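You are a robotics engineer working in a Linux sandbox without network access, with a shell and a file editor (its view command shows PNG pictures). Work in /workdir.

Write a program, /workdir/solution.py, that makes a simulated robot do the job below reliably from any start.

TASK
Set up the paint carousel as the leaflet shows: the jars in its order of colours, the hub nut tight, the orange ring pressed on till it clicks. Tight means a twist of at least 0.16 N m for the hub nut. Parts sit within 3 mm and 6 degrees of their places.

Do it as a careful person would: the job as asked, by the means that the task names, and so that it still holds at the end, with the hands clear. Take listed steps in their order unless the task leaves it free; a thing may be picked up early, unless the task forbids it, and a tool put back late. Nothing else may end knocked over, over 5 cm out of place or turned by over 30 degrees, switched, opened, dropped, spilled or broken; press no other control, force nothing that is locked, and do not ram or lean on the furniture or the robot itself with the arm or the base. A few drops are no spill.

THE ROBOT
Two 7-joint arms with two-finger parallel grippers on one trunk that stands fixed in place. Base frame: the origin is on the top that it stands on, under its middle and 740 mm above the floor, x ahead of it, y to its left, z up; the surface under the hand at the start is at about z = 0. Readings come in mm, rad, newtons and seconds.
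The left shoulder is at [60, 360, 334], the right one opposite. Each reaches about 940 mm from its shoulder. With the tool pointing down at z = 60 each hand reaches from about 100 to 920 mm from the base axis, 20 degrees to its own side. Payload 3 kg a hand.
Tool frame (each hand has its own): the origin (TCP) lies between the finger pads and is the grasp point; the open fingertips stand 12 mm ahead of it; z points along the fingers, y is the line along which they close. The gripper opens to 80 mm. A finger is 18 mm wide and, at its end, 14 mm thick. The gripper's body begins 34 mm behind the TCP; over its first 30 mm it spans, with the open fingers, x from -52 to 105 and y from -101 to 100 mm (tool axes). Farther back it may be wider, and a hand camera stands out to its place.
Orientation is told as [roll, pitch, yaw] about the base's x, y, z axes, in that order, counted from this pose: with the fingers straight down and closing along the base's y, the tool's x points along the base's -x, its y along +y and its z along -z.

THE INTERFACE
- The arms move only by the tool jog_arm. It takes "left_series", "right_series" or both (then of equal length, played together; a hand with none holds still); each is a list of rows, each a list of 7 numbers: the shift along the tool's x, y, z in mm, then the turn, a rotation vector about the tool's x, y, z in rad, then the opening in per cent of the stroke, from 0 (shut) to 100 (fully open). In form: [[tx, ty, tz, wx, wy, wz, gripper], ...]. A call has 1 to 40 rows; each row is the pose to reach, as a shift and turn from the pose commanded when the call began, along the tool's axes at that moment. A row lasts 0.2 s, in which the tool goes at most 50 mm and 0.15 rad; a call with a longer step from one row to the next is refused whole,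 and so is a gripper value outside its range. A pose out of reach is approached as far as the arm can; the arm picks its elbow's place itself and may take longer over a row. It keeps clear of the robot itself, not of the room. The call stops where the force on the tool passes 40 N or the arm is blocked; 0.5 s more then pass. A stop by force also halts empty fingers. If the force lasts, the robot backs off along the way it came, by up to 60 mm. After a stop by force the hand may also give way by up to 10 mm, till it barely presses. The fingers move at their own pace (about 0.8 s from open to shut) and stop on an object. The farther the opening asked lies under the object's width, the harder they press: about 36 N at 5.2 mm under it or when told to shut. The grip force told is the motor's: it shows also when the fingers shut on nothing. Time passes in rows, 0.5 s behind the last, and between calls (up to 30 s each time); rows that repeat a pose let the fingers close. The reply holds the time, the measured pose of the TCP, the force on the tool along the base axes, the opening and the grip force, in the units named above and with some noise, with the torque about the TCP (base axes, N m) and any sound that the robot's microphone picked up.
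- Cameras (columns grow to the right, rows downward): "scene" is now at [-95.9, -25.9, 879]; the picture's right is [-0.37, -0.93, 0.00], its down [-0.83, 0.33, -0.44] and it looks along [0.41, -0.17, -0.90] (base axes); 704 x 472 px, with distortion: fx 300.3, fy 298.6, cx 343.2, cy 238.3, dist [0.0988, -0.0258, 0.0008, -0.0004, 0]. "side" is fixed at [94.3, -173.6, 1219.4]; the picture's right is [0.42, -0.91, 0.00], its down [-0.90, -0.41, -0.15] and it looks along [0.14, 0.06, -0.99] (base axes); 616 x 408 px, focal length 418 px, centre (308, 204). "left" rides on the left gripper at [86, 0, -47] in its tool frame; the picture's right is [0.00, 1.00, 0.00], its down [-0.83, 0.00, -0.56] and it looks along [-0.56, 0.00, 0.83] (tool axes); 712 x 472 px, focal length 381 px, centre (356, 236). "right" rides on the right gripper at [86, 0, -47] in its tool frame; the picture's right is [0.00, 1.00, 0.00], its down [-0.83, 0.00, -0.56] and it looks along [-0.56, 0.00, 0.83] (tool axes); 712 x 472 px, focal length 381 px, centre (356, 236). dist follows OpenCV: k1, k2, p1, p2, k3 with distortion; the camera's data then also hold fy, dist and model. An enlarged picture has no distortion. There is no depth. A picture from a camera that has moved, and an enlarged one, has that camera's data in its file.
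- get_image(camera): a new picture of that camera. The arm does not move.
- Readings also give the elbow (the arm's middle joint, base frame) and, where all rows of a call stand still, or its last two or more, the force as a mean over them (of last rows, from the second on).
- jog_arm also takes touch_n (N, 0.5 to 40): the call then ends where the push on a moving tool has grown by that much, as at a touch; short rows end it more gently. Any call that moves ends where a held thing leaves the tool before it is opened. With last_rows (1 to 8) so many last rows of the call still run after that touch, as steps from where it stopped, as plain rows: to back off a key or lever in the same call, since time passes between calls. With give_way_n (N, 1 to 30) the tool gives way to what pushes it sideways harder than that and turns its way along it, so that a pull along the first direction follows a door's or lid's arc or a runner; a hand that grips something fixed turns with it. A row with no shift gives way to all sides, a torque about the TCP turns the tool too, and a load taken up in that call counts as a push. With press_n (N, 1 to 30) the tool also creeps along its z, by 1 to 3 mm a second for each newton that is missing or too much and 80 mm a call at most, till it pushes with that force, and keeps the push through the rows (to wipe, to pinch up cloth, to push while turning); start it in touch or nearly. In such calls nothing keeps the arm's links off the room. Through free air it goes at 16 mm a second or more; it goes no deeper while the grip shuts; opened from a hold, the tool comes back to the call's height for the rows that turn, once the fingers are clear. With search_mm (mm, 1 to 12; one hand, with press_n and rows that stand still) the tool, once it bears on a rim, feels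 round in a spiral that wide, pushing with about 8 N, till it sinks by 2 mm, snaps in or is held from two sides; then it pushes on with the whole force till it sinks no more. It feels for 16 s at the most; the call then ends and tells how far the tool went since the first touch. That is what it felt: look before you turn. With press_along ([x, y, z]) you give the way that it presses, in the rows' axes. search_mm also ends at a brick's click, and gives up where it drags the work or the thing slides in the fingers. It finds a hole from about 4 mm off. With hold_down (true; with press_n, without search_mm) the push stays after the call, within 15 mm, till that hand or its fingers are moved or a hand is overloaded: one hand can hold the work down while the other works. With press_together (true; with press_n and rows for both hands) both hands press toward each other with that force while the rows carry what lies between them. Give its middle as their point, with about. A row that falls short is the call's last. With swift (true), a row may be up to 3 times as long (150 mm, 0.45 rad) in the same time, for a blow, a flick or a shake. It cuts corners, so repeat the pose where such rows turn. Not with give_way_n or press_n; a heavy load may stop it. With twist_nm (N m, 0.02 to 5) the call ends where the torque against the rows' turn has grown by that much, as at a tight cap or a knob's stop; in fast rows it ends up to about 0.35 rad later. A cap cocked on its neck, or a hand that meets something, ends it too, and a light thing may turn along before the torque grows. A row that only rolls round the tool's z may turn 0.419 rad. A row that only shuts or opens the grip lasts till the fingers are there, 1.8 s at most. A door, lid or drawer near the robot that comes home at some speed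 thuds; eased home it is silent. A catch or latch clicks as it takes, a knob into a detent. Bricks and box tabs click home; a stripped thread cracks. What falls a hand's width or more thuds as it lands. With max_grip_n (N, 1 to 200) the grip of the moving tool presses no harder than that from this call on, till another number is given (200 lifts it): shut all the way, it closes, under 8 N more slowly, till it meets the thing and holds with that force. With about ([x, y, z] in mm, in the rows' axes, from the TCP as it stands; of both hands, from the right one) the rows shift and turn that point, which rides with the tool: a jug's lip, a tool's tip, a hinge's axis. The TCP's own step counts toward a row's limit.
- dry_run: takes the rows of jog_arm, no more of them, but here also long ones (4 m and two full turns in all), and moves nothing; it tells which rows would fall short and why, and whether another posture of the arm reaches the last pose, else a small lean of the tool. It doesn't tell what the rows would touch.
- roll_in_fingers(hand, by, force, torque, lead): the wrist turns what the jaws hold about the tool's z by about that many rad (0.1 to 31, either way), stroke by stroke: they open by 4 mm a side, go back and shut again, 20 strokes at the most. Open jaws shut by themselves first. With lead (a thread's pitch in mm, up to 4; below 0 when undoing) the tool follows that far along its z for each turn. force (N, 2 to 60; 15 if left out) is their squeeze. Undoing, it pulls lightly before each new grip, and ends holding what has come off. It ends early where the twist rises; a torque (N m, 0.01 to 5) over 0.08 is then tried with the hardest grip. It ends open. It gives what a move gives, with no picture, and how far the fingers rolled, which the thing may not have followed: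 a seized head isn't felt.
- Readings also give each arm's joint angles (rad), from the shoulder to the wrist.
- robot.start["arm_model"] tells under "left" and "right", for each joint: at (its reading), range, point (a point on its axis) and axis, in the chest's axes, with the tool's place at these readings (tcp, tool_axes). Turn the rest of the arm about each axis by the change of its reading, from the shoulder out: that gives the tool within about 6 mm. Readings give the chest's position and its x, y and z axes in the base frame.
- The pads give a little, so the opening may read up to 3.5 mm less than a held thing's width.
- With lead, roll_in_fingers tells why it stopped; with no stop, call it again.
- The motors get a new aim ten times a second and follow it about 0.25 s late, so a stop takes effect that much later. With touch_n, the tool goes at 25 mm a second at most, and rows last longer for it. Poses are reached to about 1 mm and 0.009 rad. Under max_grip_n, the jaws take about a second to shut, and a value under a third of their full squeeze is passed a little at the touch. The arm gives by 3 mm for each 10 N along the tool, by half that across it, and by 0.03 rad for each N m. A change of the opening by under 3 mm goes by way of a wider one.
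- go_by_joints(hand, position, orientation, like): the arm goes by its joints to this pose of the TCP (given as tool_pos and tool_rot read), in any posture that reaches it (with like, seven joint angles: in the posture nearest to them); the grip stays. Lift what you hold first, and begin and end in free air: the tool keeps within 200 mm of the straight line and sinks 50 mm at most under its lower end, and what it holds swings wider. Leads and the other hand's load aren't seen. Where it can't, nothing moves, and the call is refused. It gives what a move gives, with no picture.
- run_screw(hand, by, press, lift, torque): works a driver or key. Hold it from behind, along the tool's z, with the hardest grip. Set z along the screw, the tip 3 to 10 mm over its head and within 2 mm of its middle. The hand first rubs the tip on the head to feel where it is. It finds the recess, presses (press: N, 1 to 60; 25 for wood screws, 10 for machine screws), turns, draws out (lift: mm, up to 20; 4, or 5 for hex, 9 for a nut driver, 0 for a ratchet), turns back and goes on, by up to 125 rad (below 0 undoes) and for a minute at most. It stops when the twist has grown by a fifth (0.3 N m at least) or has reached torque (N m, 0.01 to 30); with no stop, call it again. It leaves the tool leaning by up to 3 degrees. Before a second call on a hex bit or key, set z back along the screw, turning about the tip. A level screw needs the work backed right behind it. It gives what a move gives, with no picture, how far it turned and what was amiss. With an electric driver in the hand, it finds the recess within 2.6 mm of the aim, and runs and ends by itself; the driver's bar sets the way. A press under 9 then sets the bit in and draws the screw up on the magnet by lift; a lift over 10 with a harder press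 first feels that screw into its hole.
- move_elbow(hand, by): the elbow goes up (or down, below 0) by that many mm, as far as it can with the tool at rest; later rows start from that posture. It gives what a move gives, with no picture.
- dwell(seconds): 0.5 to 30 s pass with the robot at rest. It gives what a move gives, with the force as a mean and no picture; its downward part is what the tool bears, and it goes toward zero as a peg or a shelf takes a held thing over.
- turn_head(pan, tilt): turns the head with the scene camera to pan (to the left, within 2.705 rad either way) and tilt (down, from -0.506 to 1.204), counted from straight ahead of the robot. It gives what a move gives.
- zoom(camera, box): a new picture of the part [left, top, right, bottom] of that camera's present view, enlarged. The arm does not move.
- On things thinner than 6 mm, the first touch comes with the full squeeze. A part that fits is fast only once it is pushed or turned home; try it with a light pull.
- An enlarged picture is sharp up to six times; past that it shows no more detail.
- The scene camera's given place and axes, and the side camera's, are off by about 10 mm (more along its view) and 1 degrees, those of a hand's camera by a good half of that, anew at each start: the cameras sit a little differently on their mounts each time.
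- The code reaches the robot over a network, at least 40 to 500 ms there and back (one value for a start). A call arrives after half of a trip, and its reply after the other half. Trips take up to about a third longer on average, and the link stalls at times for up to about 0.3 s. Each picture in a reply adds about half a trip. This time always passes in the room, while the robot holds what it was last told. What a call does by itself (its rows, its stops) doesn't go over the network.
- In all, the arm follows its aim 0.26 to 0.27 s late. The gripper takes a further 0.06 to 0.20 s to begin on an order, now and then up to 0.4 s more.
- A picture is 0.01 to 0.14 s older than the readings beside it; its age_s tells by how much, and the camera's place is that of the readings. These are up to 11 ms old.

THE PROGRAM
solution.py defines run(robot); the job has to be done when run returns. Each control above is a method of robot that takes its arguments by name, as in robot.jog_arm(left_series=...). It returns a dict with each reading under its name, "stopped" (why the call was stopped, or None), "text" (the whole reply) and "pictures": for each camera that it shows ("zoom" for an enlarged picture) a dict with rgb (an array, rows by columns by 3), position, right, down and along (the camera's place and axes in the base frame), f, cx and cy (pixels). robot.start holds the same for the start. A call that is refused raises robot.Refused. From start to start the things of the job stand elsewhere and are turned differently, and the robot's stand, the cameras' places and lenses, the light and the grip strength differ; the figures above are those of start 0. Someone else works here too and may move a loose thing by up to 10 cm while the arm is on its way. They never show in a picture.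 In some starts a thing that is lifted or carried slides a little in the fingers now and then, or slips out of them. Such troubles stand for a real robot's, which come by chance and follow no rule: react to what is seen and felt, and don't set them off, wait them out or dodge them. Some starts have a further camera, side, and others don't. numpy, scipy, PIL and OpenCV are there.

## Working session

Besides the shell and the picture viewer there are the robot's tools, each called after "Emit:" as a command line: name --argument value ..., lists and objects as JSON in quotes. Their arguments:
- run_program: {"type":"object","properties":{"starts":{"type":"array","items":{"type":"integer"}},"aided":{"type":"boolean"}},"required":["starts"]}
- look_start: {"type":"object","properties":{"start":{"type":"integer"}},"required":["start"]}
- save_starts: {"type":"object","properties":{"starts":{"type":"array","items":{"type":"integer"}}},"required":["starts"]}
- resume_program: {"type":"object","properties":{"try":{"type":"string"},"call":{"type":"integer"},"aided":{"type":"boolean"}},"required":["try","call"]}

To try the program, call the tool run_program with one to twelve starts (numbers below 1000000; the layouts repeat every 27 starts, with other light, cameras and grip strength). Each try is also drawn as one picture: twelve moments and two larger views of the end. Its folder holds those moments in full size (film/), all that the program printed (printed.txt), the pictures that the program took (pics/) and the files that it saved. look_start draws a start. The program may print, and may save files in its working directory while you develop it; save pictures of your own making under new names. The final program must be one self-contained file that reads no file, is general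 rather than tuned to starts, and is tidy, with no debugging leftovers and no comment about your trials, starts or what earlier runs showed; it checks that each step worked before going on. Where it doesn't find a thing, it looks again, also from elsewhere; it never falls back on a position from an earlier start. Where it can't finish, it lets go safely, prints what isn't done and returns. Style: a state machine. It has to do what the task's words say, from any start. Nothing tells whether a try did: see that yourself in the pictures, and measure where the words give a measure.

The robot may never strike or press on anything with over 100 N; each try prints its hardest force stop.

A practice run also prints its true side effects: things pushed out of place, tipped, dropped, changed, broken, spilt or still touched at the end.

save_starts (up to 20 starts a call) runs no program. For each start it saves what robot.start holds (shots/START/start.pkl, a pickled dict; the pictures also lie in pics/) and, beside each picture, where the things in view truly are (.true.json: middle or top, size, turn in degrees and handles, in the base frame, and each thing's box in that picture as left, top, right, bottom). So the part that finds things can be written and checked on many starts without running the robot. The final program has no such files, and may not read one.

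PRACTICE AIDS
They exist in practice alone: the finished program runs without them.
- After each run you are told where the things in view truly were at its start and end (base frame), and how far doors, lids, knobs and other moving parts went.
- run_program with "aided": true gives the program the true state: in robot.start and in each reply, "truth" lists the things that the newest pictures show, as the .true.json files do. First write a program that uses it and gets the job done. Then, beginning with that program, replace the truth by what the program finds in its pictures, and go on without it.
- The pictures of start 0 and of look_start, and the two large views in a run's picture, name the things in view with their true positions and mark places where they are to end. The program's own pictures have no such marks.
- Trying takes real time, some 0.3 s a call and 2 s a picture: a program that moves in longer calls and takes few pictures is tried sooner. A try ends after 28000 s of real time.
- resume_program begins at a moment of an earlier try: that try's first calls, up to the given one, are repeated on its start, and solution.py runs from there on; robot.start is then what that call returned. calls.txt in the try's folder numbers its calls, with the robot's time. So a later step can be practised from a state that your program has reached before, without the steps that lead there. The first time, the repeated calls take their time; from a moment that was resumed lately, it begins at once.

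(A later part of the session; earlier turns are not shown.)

Emit:
run_program --starts '[116,89,118,120]' --aided false

```text
start 116: the program ran to its end; ended at 1302 s after 951 calls; force stops 0; side effects: none; picture: runs/038_start116/film.png
truly, at the start (base frame, mm): thrust bearing middle [41.0, -98.0, 6.0], turned 2.0 degrees; turntable middle [283.0, -536.0, 16.0], turned -76.0 degrees; red paint jar middle [427.0, -139.0, 21.0], turned 129.0 degrees; orange paint jar middle [249.0, 298.0, 21.0], turned -59.0 degrees; yellow paint jar middle [35.0, 223.0, 21.0], turned 145.0 degrees; green paint jar middle [455.0, 143.0, 21.0], turned -25.0 degrees; teal paint jar middle [288.0, 47.0, 21.0], turned -116.0 degrees; blue paint jar middle [433.0, -43.0, 21.0], turned -81.0 degrees; purple paint jar middle [31.0, 87.0, 21.0], turned -169.0 degrees; pink paint jar middle [405.0, 74.0, 21.0], turned 20.0 degrees; brown paint jar middle [259.0, 195.0, 21.0], turned 9.0 degrees; black paint jar middle [149.0, 67.0, 21.0], turned 153.0 degrees; grey paint jar middle [369.0, 185.0, 21.0], turned -62.0 degrees; white paint jar middle [219.0, -2.0, 21.0], turned -68.0 degrees; rinse cup middle [134.0, -154.0, 28.0], turned -114.0 degrees; brush scrubber middle [482.0, 321.0, 24.0], turned -159.0 degrees
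truly, at the end (base frame, mm): thrust bearing middle [321.0, -160.0, 51.0], turned 77.0 degrees; turntable middle [320.0, -160.0, 73.0], turned -90.0 degrees; red paint jar middle [232.0, -160.0, 83.0], turned -171.0 degrees; orange paint jar middle [244.0, -204.0, 83.0], turned -59.0 degrees; yellow paint jar middle [276.0, -236.0, 83.0], turned 55.0 degrees; green paint jar middle [320.0, -247.0, 83.0], turned -70.0 degrees; teal paint jar middle [363.0, -236.0, 83.0], turned -175.0 degrees; blue paint jar middle [396.0, -204.0, 83.0], turned -89.0 degrees; purple paint jar middle [407.0, -160.0, 83.0], turned -154.0 degrees; pink paint jar middle [396.0, -116.0, 83.0], turned 6.0 degrees; brown paint jar middle [364.0, -84.0, 83.0], turned 24.0 degrees; black paint jar middle [320.0, -71.0, 83.0], turned 154.0 degrees; grey paint jar middle [276.0, -84.0, 83.0], turned -122.0 degrees; white paint jar middle [243.0, -115.0, 83.0], turned -98.0 degrees; rinse cup middle [285.0, -336.0, 33.0], turned 142.0 degrees; brush scrubber middle [285.0, -336.0, 33.0], turned 5.0 degrees
left: [] {'sponge': 1, 'nut': 2, 'blue': 1, 'black': 1}

start 89: the program ran to its end; ended at 1664 s after 1164 calls; force stops 1, the hardest at 40 N; side effects: none; picture: runs/038_start89/film.png
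truly, at the start (base frame, mm): thrust bearing middle [41.0, -98.0, 6.0], turned 2.0 degrees; turntable middle [283.0, -536.0, 16.0], turned -76.0 degrees; red paint jar middle [427.0, -139.0, 21.0], turned 129.0 degrees; orange paint jar middle [249.0, 298.0, 21.0], turned -59.0 degrees; yellow paint jar middle [35.0, 223.0, 21.0], turned 145.0 degrees; green paint jar middle [455.0, 143.0, 21.0], turned -25.0 degrees; teal paint jar middle [288.0, 47.0, 21.0], turned -116.0 degrees; blue paint jar middle [433.0, -43.0, 21.0], turned -81.0 degrees; purple paint jar middle [31.0, 87.0, 21.0], turned -169.0 degrees; pink paint jar middle [405.0, 74.0, 21.0], turned 20.0 degrees; brown paint jar middle [259.0, 195.0, 21.0], turned 9.0 degrees; black paint jar middle [149.0, 67.0, 21.0], turned 153.0 degrees; grey paint jar middle [369.0, 185.0, 21.0], turned -62.0 degrees; white paint jar middle [219.0, -2.0, 21.0], turned -68.0 degrees; rinse cup middle [134.0, -154.0, 28.0], turned -114.0 degrees; brush scrubber middle [482.0, 321.0, 24.0], turned -159.0 degrees
truly, at the end (base frame, mm): thrust bearing middle [320.0, -160.0, 51.0], turned 107.0 degrees; turntable middle [320.0, -160.0, 73.0], turned -90.0 degrees; red paint jar middle [232.0, -161.0, 83.0], turned 114.0 degrees; orange paint jar middle [244.0, -205.0, 83.0], turned -146.0 degrees; yellow paint jar middle [275.0, -237.0, 83.0], turned -110.0 degrees; green paint jar middle [320.0, -248.0, 83.0], turned -71.0 degrees; teal paint jar middle [364.0, -236.0, 83.0], turned -175.0 degrees; blue paint jar middle [396.0, -204.0, 83.0], turned -65.0 degrees; purple paint jar middle [408.0, -160.0, 83.0], turned -143.0 degrees; pink paint jar middle [396.0, -117.0, 83.0], turned 6.0 degrees; brown paint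 jar middle [365.0, -84.0, 83.0], turned -20.0 degrees; black paint jar middle [320.0, -73.0, 83.0], turned 139.0 degrees; grey paint jar middle [276.0, -84.0, 83.0], turned -65.0 degrees; white paint jar middle [244.0, -117.0, 83.0], turned -98.0 degrees; rinse cup middle [285.0, -335.0, 33.0], turned -89.0 degrees; brush scrubber middle [286.0, -336.0, 33.0], turned 81.0 degrees
left: [] {'cup': 2, 'turntable': 1, 'orange': 1, 'purple': 1, 'grey': 1, 'ring': 1}

start 118: the program ran to its end; ended at 1727 s after 1186 calls; force stops 0; side effects: none; picture: runs/038_start118/film.png
truly, at the start (base frame, mm): thrust bearing middle [171.0, -214.0, 6.0], turned -98.0 degrees; turntable middle [336.0, -563.0, 16.0], turned 117.0 degrees; red paint jar middle [62.0, 233.0, 21.0], turned 91.0 degrees; orange paint jar middle [172.0, -143.0, 21.0], turned -145.0 degrees; yellow paint jar middle [421.0, -233.0, 21.0], turned 80.0 degrees; green paint jar middle [319.0, -5.0, 21.0], turned -179.0 degrees; teal paint jar middle [112.0, -133.0, 21.0], turned -5.0 degrees; blue paint jar middle [528.0, -26.0, 21.0], turned -50.0 degrees; purple paint jar middle [261.0, 202.0, 21.0], turned -165.0 degrees; pink paint jar middle [57.0, -75.0, 21.0], turned 3.0 degrees; brown paint jar middle [485.0, 202.0, 21.0], turned 173.0 degrees; black paint jar middle [186.0, 117.0, 21.0], turned 36.0 degrees; grey paint jar middle [489.0, 311.0, 21.0], turned -146.0 degrees; white paint jar middle [171.0, -53.0, 21.0], turned 127.0 degrees; rinse cup middle [373.0, 160.0, 28.0], turned 95.0 degrees; brush scrubber middle [438.0, -129.0, 24.0], turned -151.0 degrees
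truly, at the end (base frame, mm): thrust bearing middle [320.0, -160.0, 51.0], turned -83.0 degrees; turntable middle [320.0, -160.0, 73.0], turned -89.0 degrees; red paint jar middle [231.0, -161.0, 83.0], turned -7.0 degrees; orange paint jar middle [244.0, -205.0, 83.0], turned -40.0 degrees; yellow paint jar middle [277.0, -236.0, 83.0], turned 117.0 degrees; green paint jar middle [320.0, -247.0, 83.0], turned 92.0 degrees; teal paint jar middle [365.0, -236.0, 83.0], turned 60.0 degrees; blue paint jar middle [396.0, -202.0, 83.0], turned -94.0 degrees; purple paint jar middle [407.0, -159.0, 83.0], turned 152.0 degrees; pink paint jar middle [395.0, -115.0, 83.0], turned 138.0 degrees; brown paint jar middle [362.0, -84.0, 83.0], turned 160.0 degrees; black paint jar middle [319.0, -72.0, 83.0], turned 66.0 degrees; grey paint jar middle [275.0, -83.0, 83.0], turned 110.0 degrees; white paint jar middle [242.0, -116.0, 83.0], turned 141.0 degrees; rinse cup middle [285.0, -336.0, 33.0], turned -162.0 degrees; brush scrubber middle [286.0, -335.0, 33.0], turned 60.0 degrees
left: [] {'red': 1, 'yellow': 1, 'teal': 1, 'white': 1, 'cup': 2}

start 120: the program ran to its end; ended at 1076 s after 772 calls; force stops 0; side effects: none; picture: runs/038_start120/film.png
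truly, at the start (base frame, mm): thrust bearing middle [523.0, -125.0, 6.0], turned -142.0 degrees; turntable middle [356.0, -424.0, 16.0], turned 51.0 degrees; red paint jar middle [320.0, 290.0, 21.0], turned 77.0 degrees; orange paint jar middle [566.0, 28.0, 21.0], turned -11.0 degrees; yellow paint jar middle [382.0, 101.0, 21.0], turned 89.0 degrees; green paint jar middle [489.0, 378.0, 21.0], turned 39.0 degrees; teal paint jar middle [476.0, 218.0, 21.0], turned 148.0 degrees; blue paint jar middle [402.0, 331.0, 21.0], turned -66.0 degrees; purple paint jar middle [330.0, 416.0, 21.0], turned 77.0 degrees; pink paint jar middle [186.0, 235.0, 21.0], turned -57.0 degrees; brown paint jar middle [261.0, 322.0, 21.0], turned 162.0 degrees; black paint jar middle [236.0, 17.0, 21.0], turned -93.0 degrees; grey paint jar middle [135.0, 45.0, 21.0], turned -162.0 degrees; white paint jar middle [570.0, 143.0, 21.0], turned -177.0 degrees; rinse cup middle [557.0, 284.0, 28.0], turned 35.0 degrees; brush scrubber middle [364.0, 200.0, 24.0], turned -97.0 degrees
truly, at the end (base frame, mm): thrust bearing middle [370.0, -11.0, 51.0], turned -157.0 degrees; turntable middle [370.0, -11.0, 73.0], turned -90.0 degrees; red paint jar middle [281.0, -10.0, 83.0], turned 61.0 degrees; orange paint jar middle [293.0, -54.0, 83.0], turned 124.0 degrees; yellow paint jar middle [325.0, -87.0, 83.0], turned 29.0 degrees; green paint jar middle [369.0, -99.0, 83.0], turned 53.0 degrees; teal paint jar middle [413.0, -87.0, 83.0], turned 90.0 degrees; blue paint jar middle [445.0, -55.0, 83.0], turned -141.0 degrees; purple paint jar middle [457.0, -11.0, 83.0], turned 18.0 degrees; pink paint jar middle [446.0, 32.0, 83.0], turned -87.0 degrees; brown paint jar middle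 [414.0, 65.0, 83.0], turned 177.0 degrees; black paint jar middle [370.0, 78.0, 83.0], turned -169.0 degrees; grey paint jar middle [325.0, 66.0, 83.0], turned 167.0 degrees; white paint jar middle [293.0, 34.0, 83.0], turned 91.0 degrees; rinse cup middle [334.0, -185.0, 33.0], turned 127.0 degrees; brush scrubber middle [334.0, -186.0, 33.0], turned -125.0 degrees
left: [] {'ring': 1, 'nut': 1}
```

```bash
cd /workdir && cp solution.py dev/keep_038.py; for s in 116 89 118 120; do echo == $s; grep -n -E '^[a-z]+: |END|SLIDE|rough|stopped' runs/038_start$s/log.txt | grep -v -E "touch|twist" | cut -c1-260; done
```

```text
== 116
94:   SLIDE [ 0.   -0.   -0.96] 0.0
204:sponge: the fingers did not close on it
315:    258 375.2 jog l 5  [399.6, 403.4, 79.5] [-0.002, -0.002, -0.001] F [-0.6, -0.2, 0.2] Mz 0.04 o 0.0 q3 0.03 stopped in row 5 (left hand): the held thing left the tool; the commanded pose is now the measured one
316:  TROUBLE the left arm was stopped: stopped in row 5 (left hand): the held thing left the tool; the commanded pose is now the measured one
317:nut: the left arm was stopped: stopped in row 5 (left hand): the held thing left the tool; the commanded pose is now the measured one
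360:    300 424.2 jog l 5  [399.8, 399.0, 79.1] [-0.002, -0.002, -0.569] F [0.8, 0.1, -0.1] Mz 0.02 o 0.0 q3 0.077 stopped in row 5 (left hand): the held thing left the tool; the commanded pose is now the measured one
361:  TROUBLE the left arm was stopped: stopped in row 5 (left hand): the held thing left the tool; the commanded pose is now the measured one
362:nut: the left arm was stopped: stopped in row 5 (left hand): the held thing left the tool; the commanded pose is now the measured one
698:    559 797.0 jog l 5  [433.4, -42.4, 96.6] [0.003, 0.0, -2.093] F [-0.3, -0.1, -0.8] Mz -0.01 o 0.2 q3 0.037 stopped in row 5 (left hand): the held thing left the tool; the commanded pose is now the measured one
699:  TROUBLE the left arm was stopped: stopped in row 5 (left hand): the held thing left the tool; the commanded pose is now the measured one
700:blue: the left arm was stopped: stopped in row 5 (left hand): the held thing left the tool; the commanded pose is now the measured one
1026:   SLIDE [ 0.26 -0.01 -1.54] 0.07242205138025906
1032:    807 1111.7 jog l 8 {'press_n': 10, 'search_mm': 5, 'press_along': [-0.07293518110673815, 0.008975908971532658, 0.9972962911868579]} [359.3, -334.4, 27.0] [0.008, 0.061, 1.564] F [0.3, 0.1, 0.7] Mz -0.01 o 35.7 q3 0.403 stopped in row 8 (left hand): it
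1136:    880 1213.4 jog l 8 {'press_n': 8, 'search_mm': 3} [285.5, -335.9, 67.8] [-0.005, 0.007, 1.829] F [-0.7, 1.1, 1.7] Mz 0.01 o 58.0 q3 0.695 stopped in row 8 (left hand): it sank and bears again, or is held from two sides; the commanded pose is now the m
1167:black: it is no longer seen in its place
1261:END calls 946 dry 274 real 1682
== 89
94:   SLIDE [ 0.   -0.   -0.49] 0.0
211:   SLIDE [1.12 0.   1.08] 0.06379240626796286
232:cup: it is no longer where it was
278:   SLIDE [ 0.   -0.   -2.23] 0.0
305:turntable: the right arm fell short of its aim
524:    425 653.0 jog l 5  [502.6, 59.1, 95.6] [0.0, 0.0, -0.782] F [0.5, 0.2, 0.1] Mz -0.03 o 11.0 q3 -0.026 stopped in row 5 (left hand): the held thing left the tool; the commanded pose is now the measured one
525:  TROUBLE the left arm was stopped: stopped in row 5 (left hand): the held thing left the tool; the commanded pose is now the measured one
526:orange: the left arm was stopped: stopped in row 5 (left hand): the held thing left the tool; the commanded pose is now the measured one
769:    616 892.6 jog l 5  [31.1, 87.9, 95.3] [0.0, -0.003, -2.093] F [-0.3, 0.1, -0.9] Mz 0.0 o 11.0 q3 1.452 stopped in row 5 (left hand): the held thing left the tool; the commanded pose is now the measured one
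770:  TROUBLE the left arm was stopped: stopped in row 5 (left hand): the held thing left the tool; the commanded pose is now the measured one
771:purple: the left arm was stopped: stopped in row 5 (left hand): the held thing left the tool; the commanded pose is now the measured one
822:    659 974.3 go_ r 0  [8.8, -120.1, 431.4] [-0.405, -0.056, 0.693] F [1.3, -0.2, -0.3] Mz 0.0 o 80.1 q3 0.171 stopped (right hand): the force on the tool passed its limit at 40 N (the readings are from after the stop); the commanded pose is
824:    661 975.2 go_ r 0  [9.0, -119.9, 431.4] [-0.406, -0.056, 0.691] F [1.0, 0.2, 0.3] Mz -0.02 o 80.1 q3 0.171 stopped (right hand): the arm was blocked (arm near the robot's body); the commanded pose is now the measured one
1034:    818 1197.8 jog r 5  [369.0, 184.9, 96.5] [-0.002, -0.007, 1.573] F [-0.7, -0.5, 0.2] Mz -0.02 o 10.8 q3 0.038 stopped in row 5 (right hand): the held thing left the tool; the commanded pose is now the measured one
1035:  TROUBLE the right arm was stopped: stopped in row 5 (right hand): the held thing left the tool; the commanded pose is now the measured one
1036:grey: the right arm was stopped: stopped in row 5 (right hand): the held thing left the tool; the commanded pose is now the measured one
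1079:   SLIDE [-1.75 -0.   -1.18] 0.0571318258383273
1186:    929 1353.4 jog l 5  [320.8, 118.7, 108.4] [0.002, 0.004, -1.562] F [-1.0, -0.3, -0.4] Mz 0.06 o 28.4 q3 0.056 stopped in row 5 (left hand): the held thing left the tool; the commanded pose is now the measured one
1187:  TROUBLE the left arm was stopped: stopped in row 5 (left hand): the held thing left the tool; the commanded pose is now the measured one
1188:cup: the left arm was stopped: stopped in row 5 (left hand): the held thing left the tool; the commanded pose is now the measured one
1353:    1059 1544.3 jog l 34  [397.3, 225.2, 184.4] [-0.005, 0.002, -1.754] F [-0.3, 0.0, 0.1] Mz 0.02 o 18.7 q3 0.447 heard: thud stopped in row 10 (left hand): the held thing left the tool; the commanded pose is now the measured one
1354:  TROUBLE the left arm was stopped: stopped in row 10 (left hand): the held thing left the tool; the commanded pose is now the measured one
1355:ring: the left arm was stopped: stopped in row 10 (left hand): the held thing left the tool; the commanded pose is now the measured one
1489:END calls 1144 dry 358 real 2075
== 118
129:    108 154.0 jog l 24  [362.8, 319.4, 110.6] [0.004, 0.907, 0.527] F [0.5, -0.6, -0.4] Mz 0.0 o 13.1 q3 -0.787 heard: thud stopped in row 24 (left hand): the held thing left the tool; the commanded pose is now the measured one
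130:  TROUBLE the left arm was stopped: stopped in row 24 (left hand): the held thing left the tool; the commanded pose is now the measured one
131:red: the left arm was stopped: stopped in row 24 (left hand): the held thing left the tool; the commanded pose is now the measured one
220:    187 280.6 jog r 12  [460.2, -279.9, 95.7] [0.001, -0.007, 0.524] F [-0.8, 0.8, -0.1] Mz 0.0 o 10.0 q3 -0.072 stopped in row 12 (right hand): the held thing left the tool; the commanded pose is now the measured one
221:  TROUBLE the right arm was stopped: stopped in row 12 (right hand): the held thing left the tool; the commanded pose is now the measured one
222:yellow: the right arm was stopped: stopped in row 12 (right hand): the held thing left the tool; the commanded pose is now the measured one
257:teal: it is no longer where it was
615:   SLIDE [-0.   -0.   -0.88] 0.0
1147:    907 1334.6 jog l 5  [400.8, 241.8, 96.7] [-0.002, -0.004, -1.309] F [-0.6, 0.7, -0.4] Mz -0.02 o 10.7 q3 0.033 stopped in row 5 (left hand): the held thing left the tool; the commanded pose is now the measured one
1148:  TROUBLE the left arm was stopped: stopped in row 5 (left hand): the held thing left the tool; the commanded pose is now the measured one
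1149:white: the left arm was stopped: stopped in row 5 (left hand): the held thing left the tool; the commanded pose is now the measured one
1229:   SLIDE [ 0.   -0.    1.64] 0.0
1235:    975 1441.0 jog l 8 {'press_n': 10, 'search_mm': 5} [359.3, -334.8, 28.1] [-0.012, 0.016, 1.567] F [0.1, 0.4, 0.6] Mz -0.03 o 35.8 q3 0.468 stopped in row 8 (left hand): it sank and bears again, or is held from two sides; the commanded pose is now the 
1268:cup: it is not seen between the fingers
1278:cup: it is not seen in its place
1356:   SLIDE [ 0.   -0.    1.62] 0.0
1512:END calls 1172 dry 352 real 2138
== 120
228:ring: it is not seen where it was set down
297:nut: it is no longer where it was
348:    287 387.4 jog r 8 {'press_n': 8, 'search_mm': 3} [370.9, -10.1, 113.8] [-0.007, 0.004, -2.868] F [0.5, -0.5, -0.8] Mz -0.01 o 31.6 q3 -0.155 stopped in row 8 (right hand): it sank and bears again, or is held from two sides; the commanded pose is now th
856:   SLIDE [-3.45  0.    4.62] 0.0034184217666661174
862:    657 925.5 jog l 8 {'press_n': 10, 'search_mm': 5} [410.1, -184.0, 26.9] [0.002, -0.049, 1.568] F [-0.1, -0.2, 0.3] Mz 0.0 o 36.0 q3 0.312 stopped in row 8 (left hand): it sank and bears again, or is held from two sides; the commanded pose is now the me
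970:    732 1031.3 jog r 8 {'press_n': 8, 'search_mm': 3} [333.5, -185.0, 66.7] [0.002, 0.005, 1.85] F [0.9, 0.3, 2.4] Mz 0.01 o 58.1 q3 0.094 stopped in row 8 (right hand): it sank and bears again, or is held from two sides; the commanded pose is now the meas
1049:END calls 771 dry 191 real 1406
```

View /workdir/runs/038_start89/film.png

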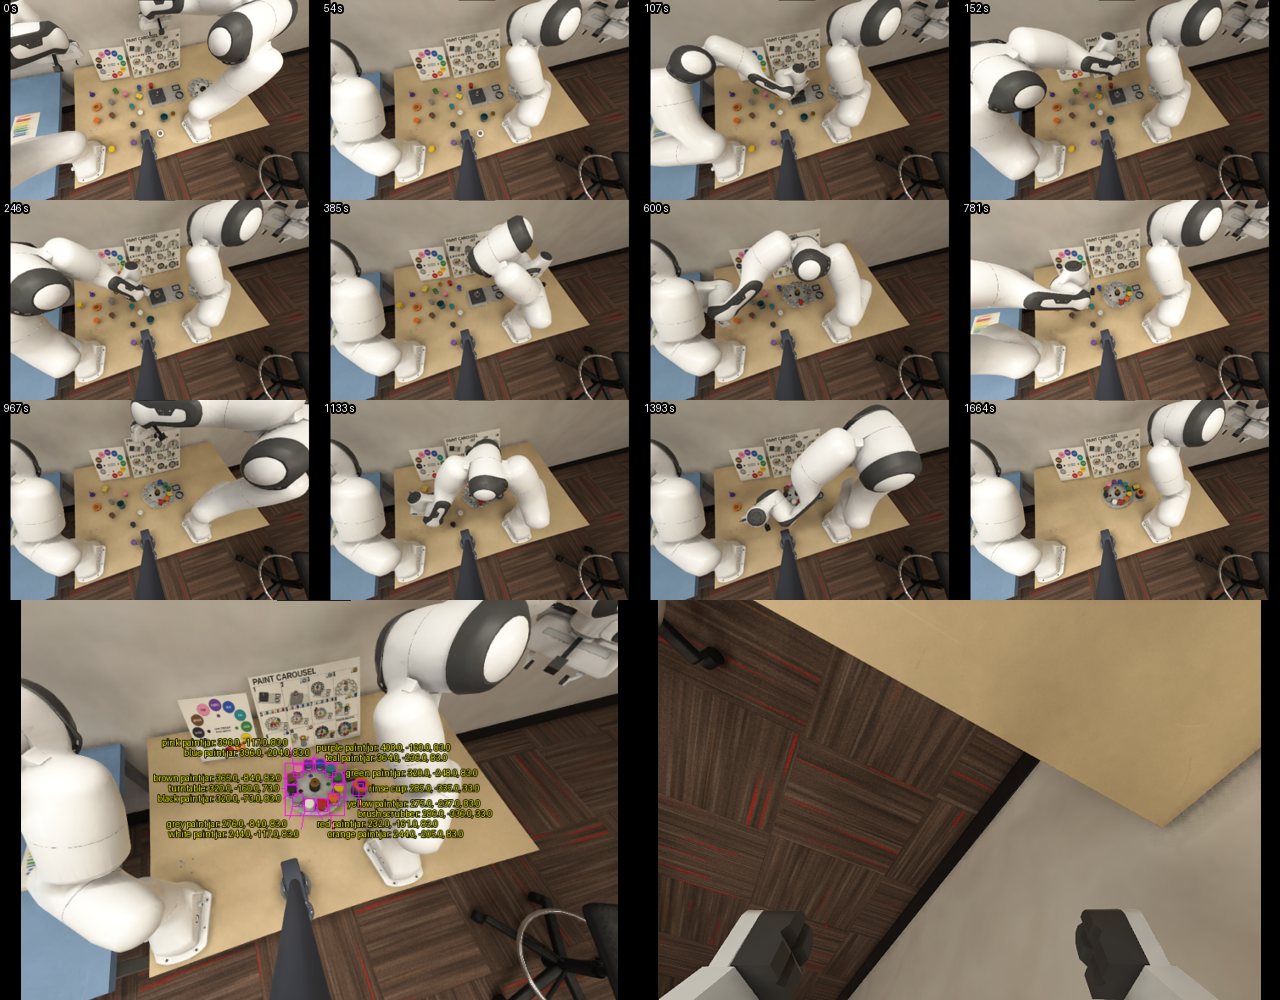

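```bash
cd /workdir && sed -n 772,835p runs/038_start89/log.txt | grep -v -E "pic|examine" | cut -c1-210; echo; sed -n 296,312p runs/038_start89/log.txt | cut -c1-260; echo; sed -n 1150,1168p runs/038_start116/log.txt | cut -c1-160; sed -n 195,204p runs/038_start116/log.txt | cut -c1-160
```

```text
RECOVER purple real 1126
    617 894.1 jog l 1  [31.1, 87.9, 95.3] [0.0, -0.003, -2.093] F [-0.6, -0.3, 0.1] Mz 0.01 o 60.4 q3 1.454
SEARCH purple real 1128
    619 896.0 jog l 5  [29.6, 89.0, 185.7] [0.002, -0.005, -2.093] F [-0.2, -0.2, 0.3] Mz -0.04 o 60.4 q3 1.045
    620 902.1 go_ l 0  [301.2, 780.1, 409.9] [0.0, -0.002, 1.047] F [0.9, -0.9, -0.9] Mz -0.03 o 60.4 q3 1.066
    dry 1 fall short: row 1 (row 1: the arm would meet the robot's body; short by 440.0 mm and 1.274 rad; another posture of the arm reaches the last pose)
    REFUSED go_by_joints it found no way there; nothing moved
    dry 7 fall short: row 7 (row 7: the arm would meet the robot's body; short by 20.0 mm and 0.052 rad; another posture of the arm reaches the last pose)
    623 907.7 go_ r 0  [500.1, -226.0, 410.3] [0.002, 0.009, 0.297] F [0.5, -0.7, -0.2] Mz -0.02 o 48.1 q3 0.009
    624 909.1 go_ r 0  [500.9, -227.1, 410.5] [-0.002, 0.347, 0.223] F [0.4, -0.9, -0.4] Mz -0.01 o 48.1 q3 0.009
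    REFUSED go_by_joints it found no way there; nothing moved
    dry 6 fall short: row 6 (row 6: the arm would meet the robot's body; short by 15.0 mm and 0.035 rad; another posture of the arm reaches the last pose)
    627 912.5 go_ r 0  [16.5, 78.8, 267.5] [-0.002, 0.345, 0.519] F [0.6, -0.1, -0.8] Mz -0.02 o 48.1 q3 -0.054
    628 913.8 jog r 1  [16.5, 78.9, 267.3] [-0.002, 0.346, 0.527] F [0.7, 0.3, 0.1] Mz -0.05 o 80.1 q3 -0.054
    dry 1 fall short: row 1 (row 1: the arm would meet the robot's body; short by 13.0 mm and 0.995 rad; another posture of the arm reaches the last pose)
    REFUSED go_by_joints it found no way there; nothing moved
    dry 3 fall short: row 1, 2, 3 (row 1: the arm would meet the robot's body; short by 3.0 mm and 0.541 rad; another posture of the arm reaches the last pose)
    632 916.7 go_ r 0  [412.1, -64.1, 266.8] [-0.004, 0.347, -0.444] F [0.2, 0.4, -0.5] Mz 0.01 o 80.1 q3 -0.298
    633 922.6 go_ r 0  [411.9, -63.7, 266.8] [-0.001, 0.345, -2.508] F [-1.0, 0.0, 0.9] Mz 0.02 o 80.1 q3 -0.309
    REFUSED go_by_joints it found no way there; nothing moved
    635 931.3 jog r 39  [412.0, -63.3, 268.1] [0.0, 0.341, 0.201] F [0.1, 0.0, -0.1] Mz 0.01 o 80.1 q3 0.101
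    636 939.8 jog r 39  [101.8, 95.5, 268.0] [0.0, 0.345, -1.728] F [0.0, -0.3, 0.1] Mz 0.0 o 80.1 q3 0.038
    637 941.5 jog r 3  [30.9, 102.5, 265.2] [0.0, 0.353, -1.569] F [0.1, 0.5, 0.4] Mz 0.02 o 80.1 q3 -0.154
   recognise purple [ 407.84 -158.23   62.  ] [0. 0. 0.] 0.000 q 0.00 n 0 None False
   parts {'brown': [259.0, 195.0], 'black': [148.0, 67.0], 'white': [219.0, -2.0], 'purple': [33.0, 86.0]}
    REFUSED go_by_joints it found no way there; nothing moved
    641 947.2 jog r 14  [90.2, 87.0, 187.0] [-0.003, 0.004, 3.14] F [0.2, -0.1, 0.0] Mz 0.0 o 80.1 q3 -0.682
    dry 1 fall short: row 1 (row 1: the arm would meet the robot's body; short by 66.0 mm and 1.292 rad; another posture of the arm reaches the last pose)
    REFUSED go_by_joints it found no way there; nothing moved
    dry 1 fall short: row 1 (row 1: the arm would meet the robot's body; short by 66.0 mm and 1.292 rad; another posture of the arm reaches the last pose)
    646 951.4 go_ r 0  [411.6, -63.8, 230.5] [-0.005, 0.002, 2.335] F [-0.6, 0.9, -0.6] Mz 0.0 o 80.1 q3 -0.028
    647 954.2 go_ r 0  [411.3, -63.5, 230.0] [0.002, 0.004, -2.497] F [0.0, 0.1, -0.3] Mz 0.0 o 80.1 q3 -0.096
    REFUSED go_by_joints it found no way there; nothing moved
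    dry 5 fall short: row 5 (row 5: the arm would meet the robot's body; short by 9.0 mm and 0.017 rad; another posture of the arm reaches the last pose)
    dry 1 fall short: row 1 (row 1: the arm would meet the robot's body; short by 80.0 mm and 0.244 rad; no clear posture reaches the last pose from here; it does with the tool turned by [-0.14, 0.227, 0.0] rad
    650 960.4 go_ r 0  [300.9, -779.6, 409.4] [0.002, 0.0, -1.049] F [-0.5, 0.4, 0.9] Mz -0.03 o 80.1 q3 1.065
    dry 1 fall short: row 1 (row 1: the arm would meet the robot's body; short by 418.0 mm and 1.169 rad; no clear posture reaches the last pose from here; it does with the tool turned by [-0.14, 0.227, 0.0] ra
    dry 1 fall short: row 1 (row 1: the arm would meet the robot's body; short by 402.0 mm and 1.449 rad; no clear posture reaches the last pose from here; it does with the tool turned by [0.192, 0.192, 0.0] ra
    dry 1 fall short: row 1 (row 1: joint 2, 4 at its end (1 is at the shoulder); short by 644.0 mm and 0.698 rad; another posture of the arm reaches the last pose)
    REFUSED go_by_joints it found no way there; nothing moved
    dry 8 fall short: row 7, 8 (row 7: the arm would meet the robot's body; short by 68.0 mm and 0.052 rad; another posture of the arm reaches the last pose)
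    655 966.7 go_ r 0  [471.0, -153.5, 409.1] [-0.002, -0.002, 0.47] F [0.2, 0.5, -0.5] Mz -0.01 o 80.1 q3 0.019
    656 970.4 go_ r 0  [471.1, -153.5, 409.4] [-0.002, -0.296, -1.515] F [0.3, 0.6, -0.1] Mz 0.0 o 80.1 q3 0.384
    REFUSED go_by_joints it found no way there; nothing moved
    dry 8 fall short: row 7, 8 (row 7: the arm would meet the robot's body; short by 69.0 mm and 0.14 rad; another posture of the arm reaches the last pose)
    dry 1 fall short: row 1 (row 1: the arm would meet the robot's body; short by 209.0 mm and 0.663 rad; another posture of the arm reaches the last pose)
    659 974.3 go_ r 0  [8.8, -120.1, 431.4] [-0.405, -0.056, 0.693] F [1.3, -0.2, -0.3] Mz 0.0 o 80.1 q3 0.171 stopped (right hand): the force on the tool passed its limit at 40 N (the readings are from after t
    dry 1 fall short: row 1 (row 1: the arm would meet the robot's body; short by 280.0 mm and 0.489 rad; another posture of the arm reaches the last pose)
    661 975.2 go_ r 0  [9.0, -119.9, 431.4] [-0.406, -0.056, 0.691] F [1.0, 0.2, 0.3] Mz -0.02 o 80.1 q3 0.171 stopped (right hand): the arm was blocked (arm near the robot's body); the commanded pose is now th
    dry 8 fall short: row 7, 8 (row 7: the arm would meet the robot's body; short by 118.0 mm and 0.279 rad; another posture of the arm reaches the last pose)
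    dry 1 fall short: row 1 (row 1: the arm would meet the robot's body; short by 383.0 mm and 1.222 rad; another posture of the arm reaches the last pose)
    REFUSED go_by_joints it found no way there; nothing moved
    dry 4 fall short: row 2, 3, 4 (row 2: the arm would meet the robot's body; short by 93.0 mm and 1.257 rad; another posture of the arm reaches the last pose)
    REFUSED go_by_joints it found no way there; nothing moved
    dry 10 fall short: row 9, 10 (row 9: the arm would meet the other arm; short by 147.0 mm and 0.349 rad; another posture of the arm reaches the last pose)
    666 983.5 go_ r 0  [301.3, -779.8, 410.5] [-0.005, 0.002, -1.049] F [-0.5, -1.6, -1.3] Mz 0.02 o 80.1 q3 1.068
    dry 1 fall short: row 1 (row 1: the arm would meet the robot's body; short by 510.0 mm and 0.663 rad; another posture of the arm reaches the last pose)
    668 991.8 go_ l 0  [-133.2, 86.0, 210.2] [0.002, -0.3, 0.002] F [0.2, -0.2, 0.6] Mz -0.01 o 60.4 q3 1.244
    669 992.8 jog l 1  [-133.2, 86.1, 210.2] [0.002, -0.3, 0.002] F [-0.2, -0.1, 0.0] Mz -0.01 o 80.2 q3 1.244

    dry 2 fall short: row 2 (row 2: the arm would meet the robot's body; short by 54.0 mm and 0.0 rad; another posture of the arm reaches the last pose)
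    244 346.5 go_ r 0  [353.2, -592.1, 184.9] [0.0, 0.005, 0.77] F [0.7, 0.6, 0.1] Mz 0.02 o 79.9 q3 -0.026
APPROACH turntable real 418
    247 349.2 jog r 5  [282.3, -534.7, 84.2] [0.003, -0.002, 0.77] F [0.4, -0.8, 0.3] Mz 0.01 o 64.0 q3 -1.218
    pic 43 right
   recognise turntable [ 283.44 -535.5     0.  ] [0.85 0.45 0.  ] 0.000 q 0.68 n 451 None False
GRASP turntable real 421
    249 350.6 jog r 5 {'touch_n': 4} [282.6, -533.8, 78.7] [0.003, -0.002, 0.77] F [0.6, 0.2, -0.5] Mz 0.01 o 64.0 q3 -1.264 right hand out of reach, approached as far as the arm can: row 2 (row 2: the arm would meet the robot's body; short by 11.0 mm and
  TROUBLE the right arm fell short of its aim
turntable: the right arm fell short of its aim
RECOVER turntable real 422
    250 351.5 jog r 1  [282.6, -534.0, 78.8] [0.003, -0.004, 0.77] F [0.1, 0.2, -0.7] Mz -0.01 o 64.0 q3 -1.264
SEARCH turntable real 423
    253 353.6 jog r 5  [282.3, -535.3, 184.5] [0.001, -0.002, 0.77] F [0.0, -0.1, -1.4] Mz -0.02 o 64.0 q3 -0.883
    254 356.4 go_ r 0  [267.1, -535.7, 262.1] [0.0, 0.349, -0.004] F [-0.3, -0.3, 0.1] Mz 0.03 o 64.0 q3 0.258
    255 357.6 jog r 1  [267.1, -535.8, 262.1] [0.0, 0.349, -0.004] F [0.0, 0.1, 0.6] Mz -0.01 o 79.9 q3 0.257
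    pic 44 right

    dry 1 fall short: row 1 (row 1: the arm would meet the other arm; short by 1.0 mm and 0.628 rad; no clear posture reaches the last pose from here; it does w
    dry 1 fall short: row 1 (row 1: joint 2, 7 at its end (1 is at the shoulder); short by 0.0 mm and 0.838 rad; another posture of the arm reaches the last pos
    893 1230.3 go_ l 0  [319.1, -220.5, 268.3] [0.0, 0.349, -0.002] F [-0.6, -0.2, 0.6] Mz -0.02 o 80.0 q3 0.155
    pic 146 left
   carousel 1.46 deg q 0.51 n 2461
   recognise nut [ 319.88 -160.04   89.  ] [-0.26 -0.19  0.  ] 0.000 q 0.58 n 173 [-0.87  0.18 -0.94] 0.57552236
   recognise red [ 232.12 -161.93   62.  ] [0.11 0.21 0.  ] 0.000 q 0.39 n 241 [-0.83  0.76  0.22] 1.555232
   recognise orange [ 245.5  -205.83   62.  ] [ 0.48 -0.03  0.  ] 0.000 q 0.55 n 161 [-0.48  0.54 -0.49] 0.48883715
   recognise yellow [ 278.12 -237.06   62.  ] [0.   0.04 0.  ] 0.000 q 0.62 n 220 [-0.03  0.06 -0.85] 0.7741755
   recognise green [ 322.54 -247.56   62.  ] [0.11 0.09 0.  ] 0.000 q 0.48 n 234 [-0.56 -0.7  -0.32] 1.2578079
   recognise teal [ 365.13 -234.75   62.  ] [-0.96 -0.11  0.  ] 0.000 q 0.53 n 236 [-0.48 -1.08  0.29] 1.2337179
   recognise blue [ 396.89 -201.37   62.  ] [-0.5   0.17  0.  ] 0.000 q 0.56 n 252 [-0.89 -0.55  0.88] 1.0036356
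   recognise purple [ 407.21 -157.22   62.  ] [-0.73  0.    0.  ] 0.000 q 0.51 n 249 [-1.02  0.28  0.92] 1.3342708
   recognise pink [ 393.94 -114.52   62.  ] [-0.98 -0.95  0.  ] 0.000 q 0.38 n 250 [-0.4   0.41  0.43] 0.7672217
   recognise brown [361.63 -83.36  62.  ] [-0.2  -1.09  0.  ] 0.000 q 0.42 n 257 [-0.97  0.23 -0.06] 1.058913
   recognise black [317.65 -71.2   62.  ] [0.14 0.51 0.  ] 0.000 q 0.34 n 257 [-1.2  -0.1   0.25] 0.8824619
  TROUBLE it is no longer seen in its place
black: it is no longer seen in its place
RECOVER black real 1596
    163 228.6 jog r 4  [361.9, -23.7, 86.4] [0.004, 0.0, 2.396] F [0.1, -0.3, 0.5] Mz 0.0 o 74.2 q3 0.182
    pic 26 right
   recognise sponge [361.47 -22.47  -0.  ] [-0.54 -0.03  0.  ] 0.032 q 0.65 n 88 [ 0.06  0.   -0.55] 0.22417031
GRASP sponge real 285
    165 230.8 jog r 5 {'touch_n': 4} [361.6, -22.1, 54.3] [0.003, 0.002, 2.423] F [-0.1, 0.0, -0.6] Mz 0.0 o 74.2 q3 0.152
    166 232.4 jog r 5 {'touch_n': 4} [362.3, -22.6, 39.5] [-0.005, -0.002, 2.423] F [0.2, -0.3, 0.0] Mz 0.01 o 74.2 q3 0.136
    167 234.8 jog r 9 {'touch_n': 4} [361.3, -22.0, 24.7] [0.003, 0.002, 2.423] F [0.5, -0.4, 0.2] Mz 0.02 o 74.2 q3 0.113
    168 239.3 jog r 2 {'max_grip_n': 10} [361.2, -22.0, 24.5] [0.003, 0.002, 2.423] F [0.4, 0.8, -0.6] Mz 0.02 o 0.1 q3 0.113
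  TROUBLE the fingers did not close on it
sponge: the fingers did not close on it
```

```bash
cd /workdir && sed -n 1256,1280p runs/038_start118/log.txt | cut -c1-200; echo; sed -n 214,228p runs/038_start120/log.txt | cut -c1-170
```

```text
    990 1455.2 jog l 5 {'touch_n': 4} [373.6, 161.0, 59.7] [-0.003, 0.002, -1.571] F [0.1, 0.1, 0.6] Mz 0.0 o 75.6 q3 0.028
    991 1457.4 jog l 8 {'touch_n': 4} [373.3, 159.0, 45.7] [-0.003, 0.002, -1.571] F [-0.9, 0.0, 0.8] Mz -0.04 o 75.6 q3 0.023
    992 1459.6 jog l 2 {'max_grip_n': 18} [373.3, 159.3, 45.7] [0.003, -0.002, -1.569] F [0.2, -0.5, -0.6] Mz 0.02 o 52.4 q3 0.016
    pic 160 left
   held [ 0.99  0.   45.7 ] seen [ 1.53  0.   45.57] (0.9466666666666667, 75)
CARRY cup real 1799
    994 1461.4 jog l 5  [373.4, 161.3, 108.7] [-0.002, 0.0, -1.569] F [0.3, 0.6, 0.1] Mz -0.01 o 52.4 q3 0.049
    995 1468.7 jog l 29  [283.1, -334.1, 113.4] [0.0, 0.002, 2.091] F [0.2, -0.1, 1.4] Mz 0.02 o 48.7 q3 0.777
ALIGN cup real 1812
    pic 161 left
   slid 0.13 0.15 0.15 0.16 0.17
  TROUBLE it is not seen between the fingers
cup: it is not seen between the fingers
RECOVER cup real 1813
    997 1469.7 jog l 2 {'touch_n': 12} [282.7, -334.0, 113.3] [-0.002, 0.004, 2.091] F [0.6, -0.1, 0.2] Mz 0.03 o 28.7 q3 0.777 stopped in row 2 (left hand): the held thing left the tool; the commande
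RELEASE cup real 1814
    998 1470.9 jog l 1  [282.7, -333.9, 112.9] [0.0, 0.002, 2.091] F [0.4, -0.5, 0.6] Mz -0.03 o 65.8 q3 0.777
    999 1472.7 jog l 6  [282.4, -333.8, 175.3] [0.0, 0.002, 2.091] F [-0.2, 0.2, -0.6] Mz -0.01 o 65.8 q3 0.822
VERIFY cup real 1816
    pic 162 left
   recognise cup [ 288.56 -343.47    5.  ] [ 3.71 -8.48  0.  ] 0.000 q 0.25 n 107 [-0.57 -0.32  0.26] 3.1305969
  TROUBLE it is not seen in its place
cup: it is not seen in its place
RECOVER cup real 1818
    1001 1474.0 jog l 1  [282.4, -333.8, 175.2] [-0.002, 0.002, 2.091] F [-1.1, 0.3, 1.0] Mz 0.01 o 75.7 q3 0.822

ALIGN ring real 299
    pic 32 left
   slid 0.45 0.50 0.34 0.54 0.42
SET_DOWN ring real 300
    174 246.5 jog l 5 {'touch_n': 4} [517.8, -140.0, 43.1] [-0.002, 0.004, -2.616] F [1.3, 0.3, -0.5] Mz 0.01 o 58.3 q3 0.007
    175 248.1 jog l 5 {'touch_n': 4} [521.0, -140.4, 28.9] [-0.002, 0.004, -2.625] F [0.0, 0.0, -0.2] Mz 0.01 o 58.3 q3 0.01
    176 250.4 jog l 9 {'touch_n': 4} [518.1, -140.5, 16.4] [0.002, 0.011, -2.625] F [0.5, 0.1, 0.8] Mz 0.03 o 58.3 q3 0.009 stopped in row 9 (left hand): the force on the
RELEASE ring real 309
    177 251.6 jog l 1  [518.2, -140.4, 16.5] [0.002, 0.011, -2.625] F [-0.1, -0.2, 0.5] Mz -0.01 o 74.3 q3 0.009
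    178 253.4 jog l 6  [517.0, -140.0, 78.2] [0.002, 0.011, -2.625] F [0.1, 0.3, -0.1] Mz -0.02 o 74.3 q3 0.021
VERIFY_ASIDE ring real 313
    pic 33 left
   recognise ring [ 519.18 -141.4     0.  ] [-0.82 -1.4   0.  ] 0.000 q 0.17 n 126 [-0.28  0.38 -0.18] 1.9253819
  TROUBLE it is not seen where it was set down
ring: it is not seen where it was set down
```

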